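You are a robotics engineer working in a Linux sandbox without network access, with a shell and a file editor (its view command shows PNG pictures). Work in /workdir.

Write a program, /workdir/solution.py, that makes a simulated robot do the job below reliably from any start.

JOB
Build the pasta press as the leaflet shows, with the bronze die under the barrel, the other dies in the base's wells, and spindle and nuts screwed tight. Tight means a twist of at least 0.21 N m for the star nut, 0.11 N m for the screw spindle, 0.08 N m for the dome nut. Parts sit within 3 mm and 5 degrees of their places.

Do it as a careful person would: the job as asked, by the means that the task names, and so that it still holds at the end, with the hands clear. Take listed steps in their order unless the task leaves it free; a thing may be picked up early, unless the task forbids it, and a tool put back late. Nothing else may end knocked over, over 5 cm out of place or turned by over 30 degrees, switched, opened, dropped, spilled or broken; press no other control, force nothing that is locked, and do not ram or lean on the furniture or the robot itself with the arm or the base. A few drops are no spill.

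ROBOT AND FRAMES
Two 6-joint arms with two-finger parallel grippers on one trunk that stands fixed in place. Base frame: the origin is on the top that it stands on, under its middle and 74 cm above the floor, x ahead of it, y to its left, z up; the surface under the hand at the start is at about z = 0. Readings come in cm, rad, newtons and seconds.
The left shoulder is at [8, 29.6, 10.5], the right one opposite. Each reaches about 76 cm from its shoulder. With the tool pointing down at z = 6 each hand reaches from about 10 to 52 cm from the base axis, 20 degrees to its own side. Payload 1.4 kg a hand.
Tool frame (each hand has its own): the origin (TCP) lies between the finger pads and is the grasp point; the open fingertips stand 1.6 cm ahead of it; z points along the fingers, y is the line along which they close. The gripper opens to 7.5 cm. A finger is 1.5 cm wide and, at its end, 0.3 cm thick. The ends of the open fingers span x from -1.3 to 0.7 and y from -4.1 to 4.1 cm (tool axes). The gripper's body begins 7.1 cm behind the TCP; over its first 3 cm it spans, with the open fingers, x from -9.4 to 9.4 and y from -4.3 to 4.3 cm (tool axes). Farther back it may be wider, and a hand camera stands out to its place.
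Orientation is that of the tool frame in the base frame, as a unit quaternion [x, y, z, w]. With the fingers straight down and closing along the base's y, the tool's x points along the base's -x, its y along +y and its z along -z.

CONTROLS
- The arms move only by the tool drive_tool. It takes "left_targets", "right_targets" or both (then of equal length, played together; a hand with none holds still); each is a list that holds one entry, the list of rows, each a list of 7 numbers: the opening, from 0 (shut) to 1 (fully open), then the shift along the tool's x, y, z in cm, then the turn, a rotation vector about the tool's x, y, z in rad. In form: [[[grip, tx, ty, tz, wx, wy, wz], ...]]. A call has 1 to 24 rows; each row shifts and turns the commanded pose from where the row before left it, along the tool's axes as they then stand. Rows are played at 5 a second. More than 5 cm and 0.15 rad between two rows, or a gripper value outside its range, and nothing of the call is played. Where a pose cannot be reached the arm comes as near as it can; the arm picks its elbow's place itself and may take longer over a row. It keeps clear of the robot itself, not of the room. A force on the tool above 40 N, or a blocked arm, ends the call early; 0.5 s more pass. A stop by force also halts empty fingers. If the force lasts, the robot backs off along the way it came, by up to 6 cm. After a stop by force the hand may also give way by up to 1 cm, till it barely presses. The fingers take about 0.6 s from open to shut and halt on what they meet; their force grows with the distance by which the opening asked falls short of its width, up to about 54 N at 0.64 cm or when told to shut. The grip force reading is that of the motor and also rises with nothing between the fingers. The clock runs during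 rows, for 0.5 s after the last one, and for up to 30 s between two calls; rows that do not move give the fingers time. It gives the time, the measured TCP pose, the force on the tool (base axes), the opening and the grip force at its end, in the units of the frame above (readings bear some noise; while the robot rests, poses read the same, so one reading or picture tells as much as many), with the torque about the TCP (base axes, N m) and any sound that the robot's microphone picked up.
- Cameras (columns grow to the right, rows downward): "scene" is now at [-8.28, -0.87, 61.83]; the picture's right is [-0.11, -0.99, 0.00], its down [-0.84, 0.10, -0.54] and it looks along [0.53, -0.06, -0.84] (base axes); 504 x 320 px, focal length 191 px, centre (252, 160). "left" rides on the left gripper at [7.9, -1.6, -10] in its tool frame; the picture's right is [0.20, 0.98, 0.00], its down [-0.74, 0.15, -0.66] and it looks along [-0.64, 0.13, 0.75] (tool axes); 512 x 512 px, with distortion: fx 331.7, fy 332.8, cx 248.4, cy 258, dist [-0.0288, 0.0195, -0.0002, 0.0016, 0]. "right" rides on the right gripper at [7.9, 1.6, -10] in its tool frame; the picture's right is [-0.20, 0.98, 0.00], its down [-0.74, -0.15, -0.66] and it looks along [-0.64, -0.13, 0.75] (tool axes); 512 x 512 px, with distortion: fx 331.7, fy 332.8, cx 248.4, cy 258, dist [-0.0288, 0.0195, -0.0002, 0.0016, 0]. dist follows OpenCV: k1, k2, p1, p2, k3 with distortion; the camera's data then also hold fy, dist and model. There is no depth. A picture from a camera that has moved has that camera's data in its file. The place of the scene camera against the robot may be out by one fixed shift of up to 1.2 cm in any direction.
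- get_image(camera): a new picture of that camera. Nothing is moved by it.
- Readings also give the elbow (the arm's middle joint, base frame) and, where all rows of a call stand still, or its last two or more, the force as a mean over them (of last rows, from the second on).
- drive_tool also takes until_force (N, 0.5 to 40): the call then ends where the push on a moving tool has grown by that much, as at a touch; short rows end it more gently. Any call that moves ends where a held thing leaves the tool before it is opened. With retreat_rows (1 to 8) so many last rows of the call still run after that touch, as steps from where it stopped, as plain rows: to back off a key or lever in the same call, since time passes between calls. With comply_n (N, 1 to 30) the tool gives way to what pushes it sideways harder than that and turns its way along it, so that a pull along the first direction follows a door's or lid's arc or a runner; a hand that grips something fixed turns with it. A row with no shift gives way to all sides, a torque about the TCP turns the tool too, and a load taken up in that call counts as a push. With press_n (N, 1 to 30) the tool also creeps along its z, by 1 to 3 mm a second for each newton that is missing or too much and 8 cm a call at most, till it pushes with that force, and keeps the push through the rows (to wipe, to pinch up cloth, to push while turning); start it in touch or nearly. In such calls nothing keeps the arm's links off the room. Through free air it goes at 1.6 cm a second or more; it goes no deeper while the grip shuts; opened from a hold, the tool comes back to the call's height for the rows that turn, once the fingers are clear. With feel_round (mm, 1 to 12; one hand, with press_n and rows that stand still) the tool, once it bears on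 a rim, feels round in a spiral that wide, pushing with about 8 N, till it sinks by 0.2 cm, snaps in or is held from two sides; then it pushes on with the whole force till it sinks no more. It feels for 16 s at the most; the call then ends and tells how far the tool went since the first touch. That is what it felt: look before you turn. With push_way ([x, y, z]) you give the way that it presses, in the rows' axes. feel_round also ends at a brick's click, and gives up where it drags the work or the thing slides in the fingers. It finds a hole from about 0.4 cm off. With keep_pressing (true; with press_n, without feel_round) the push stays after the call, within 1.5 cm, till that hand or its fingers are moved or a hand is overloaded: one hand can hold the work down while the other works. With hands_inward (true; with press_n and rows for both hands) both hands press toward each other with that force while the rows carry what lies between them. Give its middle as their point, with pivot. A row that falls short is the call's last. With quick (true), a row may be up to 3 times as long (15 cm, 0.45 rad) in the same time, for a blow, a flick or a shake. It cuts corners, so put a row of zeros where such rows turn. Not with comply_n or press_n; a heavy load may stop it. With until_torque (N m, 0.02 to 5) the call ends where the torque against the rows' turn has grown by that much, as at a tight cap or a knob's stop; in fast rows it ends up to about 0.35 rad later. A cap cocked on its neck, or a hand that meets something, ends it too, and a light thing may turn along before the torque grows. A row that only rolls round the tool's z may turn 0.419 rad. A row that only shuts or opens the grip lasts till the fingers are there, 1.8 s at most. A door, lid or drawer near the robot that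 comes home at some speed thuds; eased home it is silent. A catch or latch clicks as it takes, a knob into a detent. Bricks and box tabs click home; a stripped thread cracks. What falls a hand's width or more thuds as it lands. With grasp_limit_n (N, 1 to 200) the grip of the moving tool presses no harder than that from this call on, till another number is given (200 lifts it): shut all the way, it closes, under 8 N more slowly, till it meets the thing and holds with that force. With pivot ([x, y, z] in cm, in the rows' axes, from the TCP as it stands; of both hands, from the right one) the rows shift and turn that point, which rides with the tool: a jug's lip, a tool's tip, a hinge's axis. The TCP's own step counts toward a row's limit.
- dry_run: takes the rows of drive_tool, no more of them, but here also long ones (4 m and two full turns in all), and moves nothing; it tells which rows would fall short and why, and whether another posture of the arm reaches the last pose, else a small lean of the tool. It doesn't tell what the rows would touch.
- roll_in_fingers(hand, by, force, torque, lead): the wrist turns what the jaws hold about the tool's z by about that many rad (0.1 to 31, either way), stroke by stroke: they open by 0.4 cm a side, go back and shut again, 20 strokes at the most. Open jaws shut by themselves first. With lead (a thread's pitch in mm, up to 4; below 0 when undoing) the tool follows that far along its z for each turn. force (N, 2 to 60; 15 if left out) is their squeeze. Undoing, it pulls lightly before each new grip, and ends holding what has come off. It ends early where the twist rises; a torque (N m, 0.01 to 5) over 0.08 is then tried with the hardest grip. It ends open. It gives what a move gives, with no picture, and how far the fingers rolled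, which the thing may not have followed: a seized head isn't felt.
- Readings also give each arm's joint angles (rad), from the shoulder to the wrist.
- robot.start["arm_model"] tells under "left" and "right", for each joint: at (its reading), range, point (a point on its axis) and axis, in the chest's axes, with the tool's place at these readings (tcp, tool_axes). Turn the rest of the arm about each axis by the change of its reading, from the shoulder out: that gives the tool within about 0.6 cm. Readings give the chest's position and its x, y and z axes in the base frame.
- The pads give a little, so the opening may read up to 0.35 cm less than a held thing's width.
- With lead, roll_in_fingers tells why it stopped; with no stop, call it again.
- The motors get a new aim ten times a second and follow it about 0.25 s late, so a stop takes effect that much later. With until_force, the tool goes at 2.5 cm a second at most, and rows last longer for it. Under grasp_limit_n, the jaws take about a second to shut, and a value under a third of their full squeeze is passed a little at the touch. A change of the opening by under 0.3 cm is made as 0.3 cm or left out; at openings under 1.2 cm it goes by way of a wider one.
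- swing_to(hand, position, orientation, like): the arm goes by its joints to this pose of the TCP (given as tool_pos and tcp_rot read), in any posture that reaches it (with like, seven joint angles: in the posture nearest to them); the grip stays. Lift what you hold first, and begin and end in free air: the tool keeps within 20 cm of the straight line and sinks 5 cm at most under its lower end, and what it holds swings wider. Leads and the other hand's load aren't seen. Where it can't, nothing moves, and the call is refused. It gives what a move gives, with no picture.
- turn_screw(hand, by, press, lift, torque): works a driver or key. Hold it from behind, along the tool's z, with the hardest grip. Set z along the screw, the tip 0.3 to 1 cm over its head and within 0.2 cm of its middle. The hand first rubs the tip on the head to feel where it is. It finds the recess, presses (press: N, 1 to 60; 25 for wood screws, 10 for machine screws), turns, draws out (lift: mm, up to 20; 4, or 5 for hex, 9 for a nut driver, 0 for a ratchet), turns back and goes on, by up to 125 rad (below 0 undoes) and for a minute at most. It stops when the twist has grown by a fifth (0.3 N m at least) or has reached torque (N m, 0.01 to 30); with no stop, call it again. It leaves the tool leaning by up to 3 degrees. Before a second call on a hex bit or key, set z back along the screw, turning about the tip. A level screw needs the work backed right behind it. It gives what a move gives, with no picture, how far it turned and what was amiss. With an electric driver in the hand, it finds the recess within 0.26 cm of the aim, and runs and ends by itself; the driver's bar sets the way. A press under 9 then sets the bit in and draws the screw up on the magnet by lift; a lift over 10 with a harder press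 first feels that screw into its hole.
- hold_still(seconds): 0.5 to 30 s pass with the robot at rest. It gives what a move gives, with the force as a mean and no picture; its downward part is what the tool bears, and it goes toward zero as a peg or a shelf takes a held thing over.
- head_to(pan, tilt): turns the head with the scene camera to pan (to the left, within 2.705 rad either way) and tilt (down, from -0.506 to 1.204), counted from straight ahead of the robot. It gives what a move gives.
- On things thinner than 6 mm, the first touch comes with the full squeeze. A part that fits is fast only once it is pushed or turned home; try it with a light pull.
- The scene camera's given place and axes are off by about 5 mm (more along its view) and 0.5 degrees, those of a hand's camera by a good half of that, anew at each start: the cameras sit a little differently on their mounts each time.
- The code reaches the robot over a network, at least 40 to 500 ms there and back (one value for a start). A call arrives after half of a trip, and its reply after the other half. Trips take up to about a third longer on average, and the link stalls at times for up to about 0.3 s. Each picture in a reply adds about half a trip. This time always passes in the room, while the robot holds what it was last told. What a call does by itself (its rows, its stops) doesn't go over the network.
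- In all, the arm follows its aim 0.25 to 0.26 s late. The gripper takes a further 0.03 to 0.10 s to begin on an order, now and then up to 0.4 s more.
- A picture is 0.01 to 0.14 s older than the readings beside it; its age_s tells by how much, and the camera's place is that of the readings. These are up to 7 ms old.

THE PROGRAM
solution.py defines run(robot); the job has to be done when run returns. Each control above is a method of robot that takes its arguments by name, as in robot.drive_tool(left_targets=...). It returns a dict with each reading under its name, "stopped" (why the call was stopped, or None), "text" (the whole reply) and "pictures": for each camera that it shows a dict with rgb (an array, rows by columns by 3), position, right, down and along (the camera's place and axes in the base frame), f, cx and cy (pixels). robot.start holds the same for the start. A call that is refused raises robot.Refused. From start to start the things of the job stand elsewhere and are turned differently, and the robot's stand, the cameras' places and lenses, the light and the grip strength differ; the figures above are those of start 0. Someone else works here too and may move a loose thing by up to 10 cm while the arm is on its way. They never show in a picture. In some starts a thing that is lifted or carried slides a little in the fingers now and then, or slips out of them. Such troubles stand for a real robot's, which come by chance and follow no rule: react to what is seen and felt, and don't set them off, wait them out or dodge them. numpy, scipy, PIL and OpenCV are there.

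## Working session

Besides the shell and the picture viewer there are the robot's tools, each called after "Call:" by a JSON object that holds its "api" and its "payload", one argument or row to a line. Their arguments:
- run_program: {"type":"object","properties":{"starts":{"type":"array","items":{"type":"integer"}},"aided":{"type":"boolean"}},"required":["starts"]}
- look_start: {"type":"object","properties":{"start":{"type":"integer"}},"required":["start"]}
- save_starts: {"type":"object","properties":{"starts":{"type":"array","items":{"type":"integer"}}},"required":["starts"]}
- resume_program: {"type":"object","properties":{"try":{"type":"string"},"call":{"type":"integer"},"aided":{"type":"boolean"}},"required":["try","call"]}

Start 0 reads:
t: 0.0
left_tool_pos: [38.83, 22.12, 13.65]
left_tcp_rot: [0.002, 1.0, -0.003, -0.003]
left_force: [-0.3, -0.3, -0.3]
left_wrist_torque: [-0.01, -0.05, 0.0]
left_grip_width: 7.49
left_grip_force: 0.1
left_joint angles: [0.206, 0.435, 0.0, 1.248, 1.463, 1.562, 0.199]
left_elbow: [18.8, 27.3, 34.4]
right_tool_pos: [39.82, -29.44, 12.47]
right_tcp_rot: [0.002, 1.0, 0.005, -0.004]
right_force: [0.4, 0.4, 0.0]
right_wrist_torque: [0.01, 0.0, 0.01]
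right_grip_width: 7.49
right_grip_force: 0.1
right_joint angles: [0.009, 0.443, 0.0, 1.285, 1.422, 1.56, 0.012]
right_elbow: [19.3, -29.89, 34.4]
chest position: [-0.02, -0.0, 10.51]
chest axes: [[1.0, 0.0, 0.0], [0.0, 1.0, 0.0], [0.0, 0.0, 1.0]]
head pan, tilt: [-0.113, 1.005]
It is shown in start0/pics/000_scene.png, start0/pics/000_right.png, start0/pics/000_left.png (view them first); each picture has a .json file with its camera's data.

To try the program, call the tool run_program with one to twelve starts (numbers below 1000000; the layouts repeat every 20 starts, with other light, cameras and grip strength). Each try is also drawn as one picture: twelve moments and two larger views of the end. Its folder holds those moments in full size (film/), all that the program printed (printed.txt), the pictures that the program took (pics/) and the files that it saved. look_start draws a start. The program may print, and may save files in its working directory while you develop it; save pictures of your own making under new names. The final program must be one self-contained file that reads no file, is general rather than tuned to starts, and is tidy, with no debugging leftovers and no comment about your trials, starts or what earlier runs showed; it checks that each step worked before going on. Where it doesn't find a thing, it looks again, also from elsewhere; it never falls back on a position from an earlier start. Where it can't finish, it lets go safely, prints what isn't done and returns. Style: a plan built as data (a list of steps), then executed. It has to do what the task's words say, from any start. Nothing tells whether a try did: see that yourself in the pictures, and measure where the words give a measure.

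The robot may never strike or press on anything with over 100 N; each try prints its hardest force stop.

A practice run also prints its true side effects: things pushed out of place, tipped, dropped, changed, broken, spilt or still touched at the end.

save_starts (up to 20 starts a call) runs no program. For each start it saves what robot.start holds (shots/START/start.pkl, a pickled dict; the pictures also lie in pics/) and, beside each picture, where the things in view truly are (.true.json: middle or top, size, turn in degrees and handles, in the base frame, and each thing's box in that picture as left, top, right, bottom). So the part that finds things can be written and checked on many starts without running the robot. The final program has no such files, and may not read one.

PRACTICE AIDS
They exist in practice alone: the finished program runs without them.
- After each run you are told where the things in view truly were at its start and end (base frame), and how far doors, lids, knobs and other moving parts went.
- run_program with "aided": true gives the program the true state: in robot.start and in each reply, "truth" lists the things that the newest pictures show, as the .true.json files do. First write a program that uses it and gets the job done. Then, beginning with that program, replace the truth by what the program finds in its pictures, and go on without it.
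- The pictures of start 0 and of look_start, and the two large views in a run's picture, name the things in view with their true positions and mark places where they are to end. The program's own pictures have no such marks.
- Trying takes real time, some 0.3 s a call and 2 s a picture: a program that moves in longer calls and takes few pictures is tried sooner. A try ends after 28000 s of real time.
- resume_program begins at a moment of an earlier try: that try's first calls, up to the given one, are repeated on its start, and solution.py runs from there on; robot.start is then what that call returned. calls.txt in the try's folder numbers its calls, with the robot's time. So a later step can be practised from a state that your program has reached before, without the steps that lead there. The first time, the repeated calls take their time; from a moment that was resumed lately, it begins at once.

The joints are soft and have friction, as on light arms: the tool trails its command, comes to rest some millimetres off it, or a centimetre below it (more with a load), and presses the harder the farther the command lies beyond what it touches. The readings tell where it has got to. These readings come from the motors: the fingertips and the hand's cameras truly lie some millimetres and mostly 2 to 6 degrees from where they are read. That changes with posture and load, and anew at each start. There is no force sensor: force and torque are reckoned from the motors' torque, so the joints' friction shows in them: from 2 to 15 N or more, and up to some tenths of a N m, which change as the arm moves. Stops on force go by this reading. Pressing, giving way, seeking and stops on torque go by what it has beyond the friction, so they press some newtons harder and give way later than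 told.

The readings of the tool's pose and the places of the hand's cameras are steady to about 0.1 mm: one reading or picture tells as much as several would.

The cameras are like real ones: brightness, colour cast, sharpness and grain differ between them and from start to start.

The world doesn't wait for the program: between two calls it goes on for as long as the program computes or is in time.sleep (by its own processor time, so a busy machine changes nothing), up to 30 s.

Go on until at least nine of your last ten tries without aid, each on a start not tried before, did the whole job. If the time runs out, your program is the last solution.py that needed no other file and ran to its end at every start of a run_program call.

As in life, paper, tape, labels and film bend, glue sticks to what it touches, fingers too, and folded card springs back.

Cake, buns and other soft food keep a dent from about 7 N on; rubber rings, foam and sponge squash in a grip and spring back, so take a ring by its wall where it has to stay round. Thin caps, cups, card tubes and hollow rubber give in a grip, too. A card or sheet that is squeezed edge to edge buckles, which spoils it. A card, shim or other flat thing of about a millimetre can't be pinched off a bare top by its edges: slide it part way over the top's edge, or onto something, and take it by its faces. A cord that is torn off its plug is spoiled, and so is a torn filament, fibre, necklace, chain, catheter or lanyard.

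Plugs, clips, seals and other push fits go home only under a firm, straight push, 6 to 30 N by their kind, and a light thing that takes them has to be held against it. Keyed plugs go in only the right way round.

```bash
cd /workdir; ls -laR . | head -60; cat start0/pics/*.json; nproc; free -g; python3 -c "import cv2, numpy, scipy; print(cv2.__version__, numpy.__version__, scipy.__version__)"
```

```text
.:
total 16
drwxr-xr-x  4 agent agent 4096 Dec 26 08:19 .
drwxr-xr-x 22 root  root  4096 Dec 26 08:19 ..
drwxr-xr-x  2 agent agent 4096 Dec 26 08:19 pics
drwxr-xr-x  3 agent agent 4096 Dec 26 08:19 start0

./pics:
total 8
drwxr-xr-x 2 agent agent 4096 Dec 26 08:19 .
drwxr-xr-x 4 agent agent 4096 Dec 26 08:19 ..

./start0:
total 12
drwxr-xr-x 3 agent agent 4096 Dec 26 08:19 .
drwxr-xr-x 4 agent agent 4096 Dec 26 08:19 ..
drwxr-xr-x 2 agent agent 4096 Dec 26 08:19 pics

./start0/pics:
total 912
drwxr-xr-x 2 agent agent   4096 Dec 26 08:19 .
drwxr-xr-x 3 agent agent   4096 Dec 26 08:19 ..
-rw-r--r-- 1 agent agent    275 Jan  1  1970 000_left.json
-rw-r--r-- 1 agent agent 337434 Jan  1  1970 000_left.png
-rw-r--r-- 1 agent agent    273 Jan  1  1970 000_right.json
-rw-r--r-- 1 agent agent 297844 Jan  1  1970 000_right.png
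-rw-r--r-- 1 agent agent    195 Jan  1  1970 000_scene.json
-rw-r--r-- 1 agent agent 272870 Jan  1  1970 000_scene.png
{"position": [30.93, 20.54, 23.78], "right": [-0.1975, 0.9803, -0.0053], "down": [0.7431, 0.1532, 0.6515], "along": [0.6395, 0.1247, -0.7587], "f": 331.7, "cx": 248.4, "cy": 258.0, "fy": 332.8, "dist": [-0.0288, 0.0195, -0.0002, 0.0016, 0], "model": "radial", "age_s": 0.023}{"position": [31.96, -28.0, 22.63], "right": [0.2055, 0.9787, 0.0092], "down": [0.745, -0.1626, 0.647], "along": [0.6346, -0.1261, -0.7624], "f": 331.7, "cx": 248.4, "cy": 258.0, "fy": 332.8, "dist": [-0.0288, 0.0195, -0.0002, 0.0016, 0], "model": "radial", "age_s": 0.037}{"position": [-8.28, -0.87, 61.83], "right": [-0.113, -0.9936, 0.0], "down": [-0.8386, 0.0953, -0.5363], "along": [0.5328, -0.0606, -0.8441], "f": 190.8, "cx": 252.0, "cy": 160.0, "age_s": 0.042}2
               total        used        free      shared  buff/cache   available
Mem:               3           0           3           0           0           3
Swap:              0           0           0
4.12.0 2.3.5 1.16.1
```

View /workdir/start0/pics/000_scene.png

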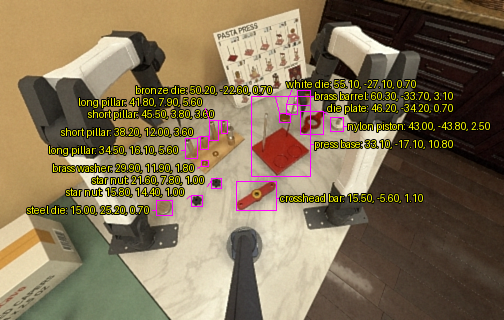

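View /workdir/start0/pics/000_right.png

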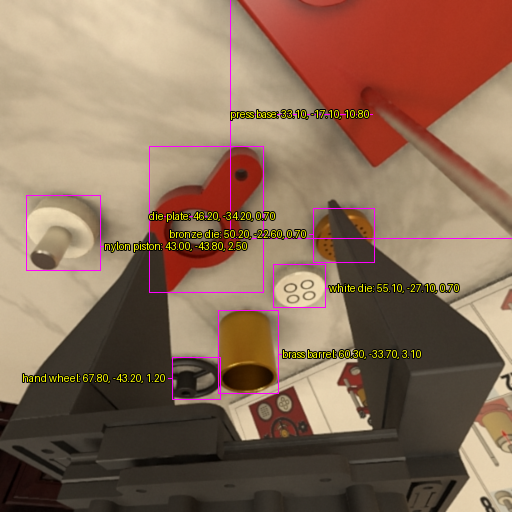

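View /workdir/start0/pics/000_left.png

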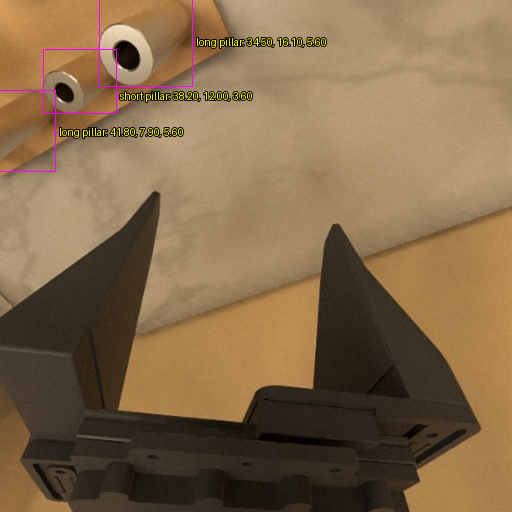

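Call:
{"api": "save_starts", "payload": {
  "starts": [0,1,2,3,4,5,6,7,8,9,10,11,12,13,14,15,16,17,18,19]
}}

```text
shots/0: start.pkl, pics/000_scene.true.json, pics/000_right.true.json, pics/000_left.true.json
shots/1: start.pkl, pics/000_scene.true.json, pics/000_right.true.json, pics/000_left.true.json
shots/2: start.pkl, pics/000_scene.true.json, pics/000_right.true.json, pics/000_left.true.json
shots/3: start.pkl, pics/000_scene.true.json, pics/000_right.true.json, pics/000_left.true.json
shots/4: start.pkl, pics/000_scene.true.json, pics/000_right.true.json, pics/000_left.true.json
shots/5: start.pkl, pics/000_scene.true.json, pics/000_right.true.json, pics/000_left.true.json
shots/6: start.pkl, pics/000_scene.true.json, pics/000_right.true.json, pics/000_left.true.json
shots/7: start.pkl, pics/000_scene.true.json, pics/000_right.true.json, pics/000_left.true.json
shots/8: start.pkl, pics/000_scene.true.json, pics/000_right.true.json, pics/000_left.true.json
shots/9: start.pkl, pics/000_scene.true.json, pics/000_right.true.json, pics/000_left.true.json
shots/10: start.pkl, pics/000_scene.true.json, pics/000_right.true.json, pics/000_left.true.json
shots/11: start.pkl, pics/000_scene.true.json, pics/000_right.true.json, pics/000_left.true.json
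shots/12: start.pkl, pics/000_scene.true.json, pics/000_right.true.json, pics/000_left.true.json
shots/13: start.pkl, pics/000_scene.true.json, pics/000_right.true.json, pics/000_left.true.json
shots/14: start.pkl, pics/000_scene.true.json, pics/000_right.true.json, pics/000_left.true.json
shots/15: start.pkl, pics/000_scene.true.json, pics/000_right.true.json, pics/000_left.true.json
shots/16: start.pkl, pics/000_scene.true.json, pics/000_right.true.json, pics/000_left.true.json
shots/17: start.pkl, pics/000_scene.true.json, pics/000_right.true.json, pics/000_left.true.json
shots/18: start.pkl, pics/000_scene.true.json, pics/000_right.true.json, pics/000_left.true.json
shots/19: start.pkl, pics/000_scene.true.json, pics/000_right.true.json, pics/000_left.true.json
```

Call:
{"api": "look_start", "payload": {
  "start": 1
}}

```text
t: 0.0
left_tool_pos: [39.79, 29.36, 11.72]
left_tcp_rot: [-0.002, 1.0, -0.005, 0.0]
left_force: [-1.0, -0.8, 0.3]
left_wrist_torque: [-0.03, -0.03, -0.01]
left_grip_width: 7.49
left_grip_force: 0.1
left_joint angles: [0.012, 0.431, 0.0, 1.33, 1.382, 1.56, 0.016]
left_elbow: [19.0, 29.79, 34.49]
right_tool_pos: [39.84, -29.41, 12.45]
right_tcp_rot: [0.002, 1.0, 0.007, -0.005]
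right_force: [-0.2, 0.3, 0.2]
right_wrist_torque: [0.02, -0.01, -0.03]
right_grip_width: 7.49
right_grip_force: 0.1
right_joint angles: [0.009, 0.443, 0.0, 1.285, 1.424, 1.557, 0.012]
right_elbow: [19.31, -29.9, 34.31]
chest position: [0.01, 0.01, 10.5]
chest axes: [[1.0, 0.0, 0.0], [0.0, 1.0, 0.0], [0.0, 0.0, 1.0]]
head pan, tilt: [0.12, 0.981]
pictures: runs/002_start1/pics/000_scene.png, runs/002_start1/pics/000_right.png, runs/002_start1/pics/000_left.png
```

```bash
cd /workdir; ls -R shots/0 runs; for f in shots/0/pics/*.true.json; do echo $f; cat $f; echo; done; python3 -c "
import pickle,pprint
d=pickle.load(open('shots/0/start.pkl','rb'))
for k,v in d.items():
    if k=='pictures':
        for c,p in v.items(): print(c,{a:(b if a!='rgb' else b.shape) for a,b in p.items()})
    else: print(k,':',v)
"
```

```text
runs:
002_start1

runs/002_start1:
pics

runs/002_start1/pics:
000_left.json
000_left.png
000_right.json
000_right.png
000_scene.json
000_scene.png

shots/0:
pics
start.pkl

shots/0/pics:
000_left.json
000_left.png
000_left.true.json
000_right.json
000_right.png
000_right.true.json
000_scene.json
000_scene.png
000_scene.true.json
shots/0/pics/000_left.true.json
{"time_s": 0.0, "things": [{"name": "press base", "centre": [33.1, -17.1, 10.8], "size": [17.0, 15.5, 21.6], "yaw": -59.0, "tilt": 0, "foot_top_z": [0.0, 21.6]}, {"name": "short pillar", "centre": [38.2, 12.0, 3.6], "size": [2.0, 2.0, 5.5], "yaw": -48.0, "tilt": 0, "foot_top_z": [0.8, 6.3], "box": [43, 49, 116, 113]}, {"name": "long pillar", "centre": [34.5, 16.1, 5.6], "size": [2.0, 2.0, 9.5], "yaw": -48.0, "tilt": 0, "foot_top_z": [0.8, 10.3], "box": [99, -1, 192, 86]}, {"name": "brass washer", "centre": [29.9, 11.9, 1.8], "size": [2.4, 2.4, 0.4], "yaw": -48.0, "tilt": 0, "foot_top_z": [1.6, 2.0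]}, {"name": "short pillar", "centre": [45.5, 3.8, 3.6], "size": [2.0, 2.0, 5.5], "yaw": -48.0, "tilt": 0, "foot_top_z": [0.8, 6.3]}, {"name": "long pillar", "centre": [41.8, 7.9, 5.6], "size": [2.0, 2.0, 9.5], "yaw": -48.0, "tilt": 0, "foot_top_z": [0.8, 10.3], "box": [-15, 90, 55, 171]}, {"name": "die plate", "centre": [46.2, -34.2, 0.7], "size": [15.4, 7.1, 1.4], "yaw": -50.0, "tilt": 0, "foot_top_z": [0.0, 1.4]}, {"name": "crosshead bar", "centre": [15.5, -5.6, 1.1], "size": [15.4, 3.9, 2.1], "yaw": -63.0, "tilt": 0, "foot_top_z": [0.0, 2.1]}, {"name": "bronze die", "centre": [50.2, -22.6, 0.7], "size": [4.8, 4.8, 1.4], "yaw": -54.0, "tilt": 0, "foot_top_z": [0.0, 1.4]}, {"name": "white die", "centre": [55.1, -27.1, 0.7], "size": [4.8, 4.8, 1.4], "yaw": -45.0, "tilt": 0, "foot_top_z": [0.0, 1.4]}, {"name": "steel die", "centre": [15.0, 25.2, 0.7], "size": [4.8, 4.8, 1.4], "yaw": -28.0, "tilt": 0, "foot_top_z": [0.0, 1.4]}, {"name": "brass barrel", "centre": [60.3, -33.7, 3.1], "size": [5.7, 5.7, 6.2], "yaw": -41.0, "tilt": 0, "foot_top_z": [0.0, 6.2]}, {"name": "nylon piston", "centre": [43.0, -43.8, 2.5], "size": [4.8, 4.8, 5.0], "yaw": -56.0, "tilt": 0, "foot_top_z": [0.0, 5.0]}, {"name": "hand wheel", "centre": [67.8, -43.2, 1.2], "size": [9.0, 9.0, 2.4], "yaw": -41.0, "tilt": 0, "foot_top_z": [0.0, 2.4]}, {"name": "star nut", "centre": [21.6, 7.8, 1.0], "size": [3.3, 2.9, 2.0], "yaw": -68.0, "tilt": 0, "foot_top_z": [0.0, 2.0]}, {"name": "star nut", "centre": [15.8, 14.4, 1.0], "size": [3.3, 2.9, 2.0], "yaw": -77.0, "tilt": 0, "foot_top_z": [0.0, 2.0]}]}
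shots/0/pics/000_right.true.json
{"time_s": 0.0, "things": [{"name": "press base", "centre": [33.1, -17.1, 10.8], "size": [17.0, 15.5, 21.6], "yaw": -59.0, "tilt": 0, "foot_top_z": [0.0, 21.6], "box": [230, -9, 515, 238]}, {"name": "short pillar", "centre": [38.2, 12.0, 3.6], "size": [2.0, 2.0, 5.5], "yaw": -48.0, "tilt": 0, "foot_top_z": [0.8, 6.3]}, {"name": "long pillar", "centre": [34.5, 16.1, 5.6], "size": [2.0, 2.0, 9.5], "yaw": -48.0, "tilt": 0, "foot_top_z": [0.8, 10.3]}, {"name": "brass washer", "centre": [29.9, 11.9, 1.8], "size": [2.4, 2.4, 0.4], "yaw": -48.0, "tilt": 0, "foot_top_z": [1.6, 2.0]}, {"name": "short pillar", "centre": [45.5, 3.8, 3.6], "size": [2.0, 2.0, 5.5], "yaw": -48.0, "tilt": 0, "foot_top_z": [0.8, 6.3]}, {"name": "long pillar", "centre": [41.8, 7.9, 5.6], "size": [2.0, 2.0, 9.5], "yaw": -48.0, "tilt": 0, "foot_top_z": [0.8, 10.3]}, {"name": "die plate", "centre": [46.2, -34.2, 0.7], "size": [15.4, 7.1, 1.4], "yaw": -50.0, "tilt": 0, "foot_top_z": [0.0, 1.4], "box": [149, 146, 263, 292]}, {"name": "crosshead bar", "centre": [15.5, -5.6, 1.1], "size": [15.4, 3.9, 2.1], "yaw": -63.0, "tilt": 0, "foot_top_z": [0.0, 2.1]}, {"name": "bronze die", "centre": [50.2, -22.6, 0.7], "size": [4.8, 4.8, 1.4], "yaw": -54.0, "tilt": 0, "foot_top_z": [0.0, 1.4], "box": [313, 208, 374, 262]}, {"name": "white die", "centre": [55.1, -27.1, 0.7], "size": [4.8, 4.8, 1.4], "yaw": -45.0, "tilt": 0, "foot_top_z": [0.0, 1.4], "box": [273, 264, 325, 307]}, {"name": "steel die", "centre": [15.0, 25.2, 0.7], "size": [4.8, 4.8, 1.4], "yaw": -28.0, "tilt": 0, "foot_top_z": [0.0, 1.4]}, {"name": "brass barrel", "centre": [60.3, -33.7, 3.1], "size": [5.7, 5.7, 6.2], "yaw": -41.0, "tilt": 0, "foot_top_z": [0.0, 6.2], "box": [218, 310, 278, 393]}, {"name": "nylon piston", "centre":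 [43.0, -43.8, 2.5], "size": [4.8, 4.8, 5.0], "yaw": -56.0, "tilt": 0, "foot_top_z": [0.0, 5.0], "box": [26, 195, 100, 270]}, {"name": "hand wheel", "centre": [67.8, -43.2, 1.2], "size": [9.0, 9.0, 2.4], "yaw": -41.0, "tilt": 0, "foot_top_z": [0.0, 2.4], "box": [172, 357, 220, 399]}, {"name": "star nut", "centre": [21.6, 7.8, 1.0], "size": [3.3, 2.9, 2.0], "yaw": -68.0, "tilt": 0, "foot_top_z": [0.0, 2.0]}, {"name": "star nut", "centre": [15.8, 14.4, 1.0], "size": [3.3, 2.9, 2.0], "yaw": -77.0, "tilt": 0, "foot_top_z": [0.0, 2.0]}]}
shots/0/pics/000_scene.true.json
{"time_s": 0.0, "things": [{"name": "press base", "centre": [33.1, -17.1, 10.8], "size": [17.0, 15.5, 21.6], "yaw": -59.0, "tilt": 0, "foot_top_z": [0.0, 21.6], "box": [251, 96, 310, 176]}, {"name": "short pillar", "centre": [38.2, 12.0, 3.6], "size": [2.0, 2.0, 5.5], "yaw": -48.0, "tilt": 0, "foot_top_z": [0.8, 6.3], "box": [200, 136, 208, 149]}, {"name": "long pillar", "centre": [34.5, 16.1, 5.6], "size": [2.0, 2.0, 9.5], "yaw": -48.0, "tilt": 0, "foot_top_z": [0.8, 10.3], "box": [185, 138, 197, 158]}, {"name": "brass washer", "centre": [29.9, 11.9, 1.8], "size": [2.4, 2.4, 0.4], "yaw": -48.0, "tilt": 0, "foot_top_z": [1.6, 2.0], "box": [201, 160, 208, 166]}, {"name": "short pillar", "centre": [45.5, 3.8, 3.6], "size": [2.0, 2.0, 5.5], "yaw": -48.0, "tilt": 0, "foot_top_z": [0.8, 6.3], "box": [221, 120, 227, 133]}, {"name": "long pillar", "centre": [41.8, 7.9, 5.6], "size": [2.0, 2.0, 9.5], "yaw": -48.0, "tilt": 0, "foot_top_z": [0.8, 10.3], "box": [209, 120, 218, 140]}, {"name": "die plate", "centre": [46.2, -34.2, 0.7], "size": [15.4, 7.1, 1.4], "yaw": -50.0, "tilt": 0, "foot_top_z": [0.0, 1.4], "box": [300, 111, 323, 134]}, {"name": "crosshead bar", "centre": [15.5, -5.6, 1.1], "size": [15.4, 3.9, 2.1], "yaw":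 -63.0, "tilt": 0, "foot_top_z": [0.0, 2.1], "box": [236, 181, 276, 210]}, {"name": "bronze die", "centre": [50.2, -22.6, 0.7], "size": [4.8, 4.8, 1.4], "yaw": -54.0, "tilt": 0, "foot_top_z": [0.0, 1.4], "box": [279, 113, 290, 122]}, {"name": "white die", "centre": [55.1, -27.1, 0.7], "size": [4.8, 4.8, 1.4], "yaw": -45.0, "tilt": 0, "foot_top_z": [0.0, 1.4], "box": [286, 104, 297, 114]}, {"name": "steel die", "centre": [15.0, 25.2, 0.7], "size": [4.8, 4.8, 1.4], "yaw": -28.0, "tilt": 0, "foot_top_z": [0.0, 1.4], "box": [156, 200, 172, 215]}, {"name": "brass barrel", "centre": [60.3, -33.7, 3.1], "size": [5.7, 5.7, 6.2], "yaw": -41.0, "tilt": 0, "foot_top_z": [0.0, 6.2], "box": [297, 90, 310, 105]}, {"name": "nylon piston", "centre": [43.0, -43.8, 2.5], "size": [4.8, 4.8, 5.0], "yaw": -56.0, "tilt": 0, "foot_top_z": [0.0, 5.0], "box": [330, 117, 343, 131]}, {"name": "hand wheel", "centre": [67.8, -43.2, 1.2], "size": [9.0, 9.0, 2.4], "yaw": -41.0, "tilt": 0, "foot_top_z": [0.0, 2.4]}, {"name": "star nut", "centre": [21.6, 7.8, 1.0], "size": [3.3, 2.9, 2.0], "yaw": -68.0, "tilt": 0, "foot_top_z": [0.0, 2.0], "box": [211, 178, 221, 188]}, {"name": "star nut", "centre": [15.8, 14.4, 1.0], "size": [3.3, 2.9, 2.0], "yaw": -77.0, "tilt": 0, "foot_top_z": [0.0, 2.0], "box": [191, 195, 202, 206]}]}
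stopped : None
text : t: 0.0
left_tool_pos: [38.83, 22.12, 13.65]
left_tcp_rot: [0.002, 1.0, -0.003, -0.003]
left_force: [-0.3, -0.3, -0.3]
left_wrist_torque: [-0.01, -0.05, 0.0]
left_grip_width: 7.49
left_grip_force: 0.1
left_joint angles: [0.206, 0.435, 0.0, 1.248, 1.463, 1.562, 0.199]
left_elbow: [18.8, 27.3, 34.4]
right_tool_pos: [39.82, -29.44, 12.47]
right_tcp_rot: [0.002, 1.0, 0.005, -0.004]
right_force: [0.4, 0.4, 0.0]
right_wrist_torque: [0.01, 0.0, 0.01]
right_grip_width: 7.49
right_grip_force: 0.1
right_joint angles: [0.009, 0.443, 0.0, 1.285, 1.422, 1.56, 0.012]
right_elbow: [19.3, -29.89, 34.4]
chest position: [-0.02, -0.0, 10.51]
chest axes: [[1.0, 0.0, 0.0], [0.0, 1.0, 0.0], [0.0, 0.0, 1.0]]
head pan, tilt: [-0.113, 1.005]
t : 0.0
left_tool_pos : [38.83, 22.12, 13.65]
left_tcp_rot : [0.002, 1.0, -0.003, -0.003]
left_force : [-0.3, -0.3, -0.3]
left_wrist_torque : [-0.01, -0.05, 0.0]
left_grip_width : 7.49
left_grip_force : 0.1
left_joint angles : [0.206, 0.435, 0.0, 1.248, 1.463, 1.562, 0.199]
left_elbow : [18.8, 27.3, 34.4]
right_tool_pos : [39.82, -29.44, 12.47]
right_tcp_rot : [0.002, 1.0, 0.005, -0.004]
right_force : [0.4, 0.4, 0.0]
right_wrist_torque : [0.01, 0.0, 0.01]
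right_grip_width : 7.49
right_grip_force : 0.1
right_joint angles : [0.009, 0.443, 0.0, 1.285, 1.422, 1.56, 0.012]
right_elbow : [19.3, -29.89, 34.4]
chest position : [-0.02, -0.0, 10.51]
chest axes : [[1.0, 0.0, 0.0], [0.0, 1.0, 0.0], [0.0, 0.0, 1.0]]
head pan, tilt : [-0.113, 1.005]
scene {'position': array([-8.28, -0.87, 61.83]), 'right': array([-0.113 , -0.9936,  0.    ]), 'down': array([-0.8386,  0.0953, -0.5363]), 'along': array([ 0.5328, -0.0606, -0.8441]), 'f': 190.8, 'cx': 252.0, 'cy': 160.0, 'age_s': 0.042, 'rgb': (320, 504, 3)}
right {'position': array([ 31.96, -28.  ,  22.63]), 'right': array([0.2055, 0.9787, 0.0092]), 'down': array([ 0.745 , -0.1626,  0.647 ]), 'along': array([ 0.6346, -0.1261, -0.7624]), 'f': 331.7, 'cx': 248.4, 'cy': 258.0, 'fy': 332.8, 'dist': array([-0.0288,  0.0195, -0.0002,  0.0016,  0.    ]), 'model': 'radial', 'age_s': 0.037, 'rgb': (512, 512, 3)}
left {'position': array([30.93, 20.54, 23.78]), 'right': array([-0.1975,  0.9803, -0.0053]), 'down': array([0.7431, 0.1532, 0.6515]), 'along': array([ 0.6395,  0.1247, -0.7587]), 'f': 331.7, 'cx': 248.4, 'cy': 258.0, 'fy': 332.8, 'dist': array([-0.0288,  0.0195, -0.0002,  0.0016,  0.    ]), 'model': 'radial', 'age_s': 0.023, 'rgb': (512, 512, 3)}
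arm_model : {'left': {'at': [0.20525, 0.43459, 0.0, 1.24791, 1.46241, 1.56224, 0.19932], 'range': [[-2.58309, 3.01942], [-1.53589, 2.05949], [0.0, 0.0], [0.03491, 3.05433], [-1.53589, 1.53589], [0.03491, 3.10669], [-2.05949, 2.05949]], 'point': [[6.0, 30.0, -4.09], [7.96, 29.59, 0.0], [7.96, 29.59, 0.0], [18.84, 27.33, 23.95], [43.33, 22.23, 27.18], [47.17, 21.43, 19.77], [43.29, 22.21, 16.25]], 'axis': [[0.0, 0.0, -1.0], [0.2038, 0.979, 0.0], [0.0, 0.0, 0.0], [0.2038, 0.979, 0.0], [0.2038, 0.979, 0.0], [0.979, -0.2038, -0.0033], [0.005, 0.0077, 1.0]], 'slides': [False, False, False, False, False, False, False], 'tcp': [38.82, 22.13, 3.17], 'tool_axes': [[-1.0, 0.0058, 0.0049], [0.0058, 1.0, -0.0077], [-0.005, -0.0077, -1.0]]}, 'right': {'at': [0.0096, 0.44331, 0.0, 1.28456, 1.42314, 1.56015, 0.01239], 'range': [[-2.58309, 3.01942], [-1.53589, 2.05949], [0.0, 0.0], [0.03491, 3.05433], [-1.53589, 1.53589], [0.03491, 3.10669], [-2.05949, 2.05949]], 'point': [[6.0, -30.0, -4.09], [8.0, -29.98, 0.0], [8.0, -29.98, 0.0], [19.32, -29.87, 23.85], [44.46, -29.63, 25.95], [48.34, -29.6, 18.51], [44.36, -29.6, 15.02]], 'axis': [[0.0, 0.0, 1.0], [-0.0095, 1.0, 0.0], [0.0, 0.0, 0.0], [-0.0095, 1.0, 0.0], [-0.0095, 1.0, 0.0], [-0.9999, -0.0095, 0.0093], [-0.0094, 0.0106, -0.9999]], 'slides': [False, False, False, False, False, False, False], 'tcp': [39.83, -29.44, 1.96], 'tool_axes': [[-1.0, 0.0029, 0.0094], [0.003, 0.9999, 0.0106], [-0.0094, 0.0106, -0.9999]]}}
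```

View /workdir/runs/002_start1/pics/000_scene.png

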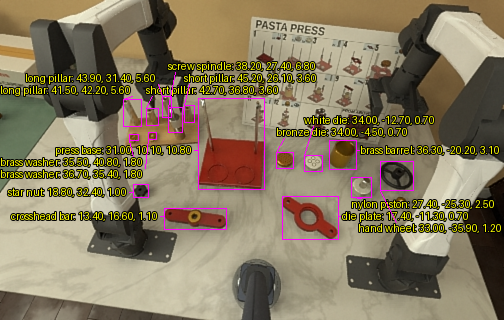

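```bash
cd /workdir; mkdir -p tmp; cat > tmp/montage.py <<'E'
import sys, cv2, numpy as np
def montage(files, cols, out, scale=1.0, labels=None):
    ims=[cv2.imread(f) if isinstance(f,str) else f for f in files]
    ims=[cv2.resize(i,None,fx=scale,fy=scale,interpolation=cv2.INTER_CUBIC if scale>1 else cv2.INTER_AREA) for i in ims]
    h=max(i.shape[0] for i in ims); w=max(i.shape[1] for i in ims)
    rows=(len(ims)+cols-1)//cols
    M=np.zeros((rows*h,cols*w,3),np.uint8)
    for k,i in enumerate(ims):
        r,c=divmod(k,cols); M[r*h:r*h+i.shape[0],c*w:c*w+i.shape[1]]=i
        lab=labels[k] if labels else str(k)
        cv2.putText(M,lab,(c*w+4,r*h+16),cv2.FONT_HERSHEY_SIMPLEX,0.5,(0,255,255),1)
    cv2.imwrite(out,M)
E
cd /workdir; python3 -c "
import sys; sys.path.insert(0,'tmp')
from montage import *
montage([f'shots/{i}/pics/000_scene.png' for i in range(12)],3,'tmp/m0.png')
montage([f'shots/{i}/pics/000_scene.png' for i in range(12,20)],3,'tmp/m1.png',labels=[str(i) for i in range(12,20)])
im=cv2.imread('shots/1/pics/000_scene.png'); cv2.imwrite('tmp/a.png',cv2.resize(im,None,fx=3,fy=3,interpolation=cv2.INTER_CUBIC))
"
```

```text
(no output)
```

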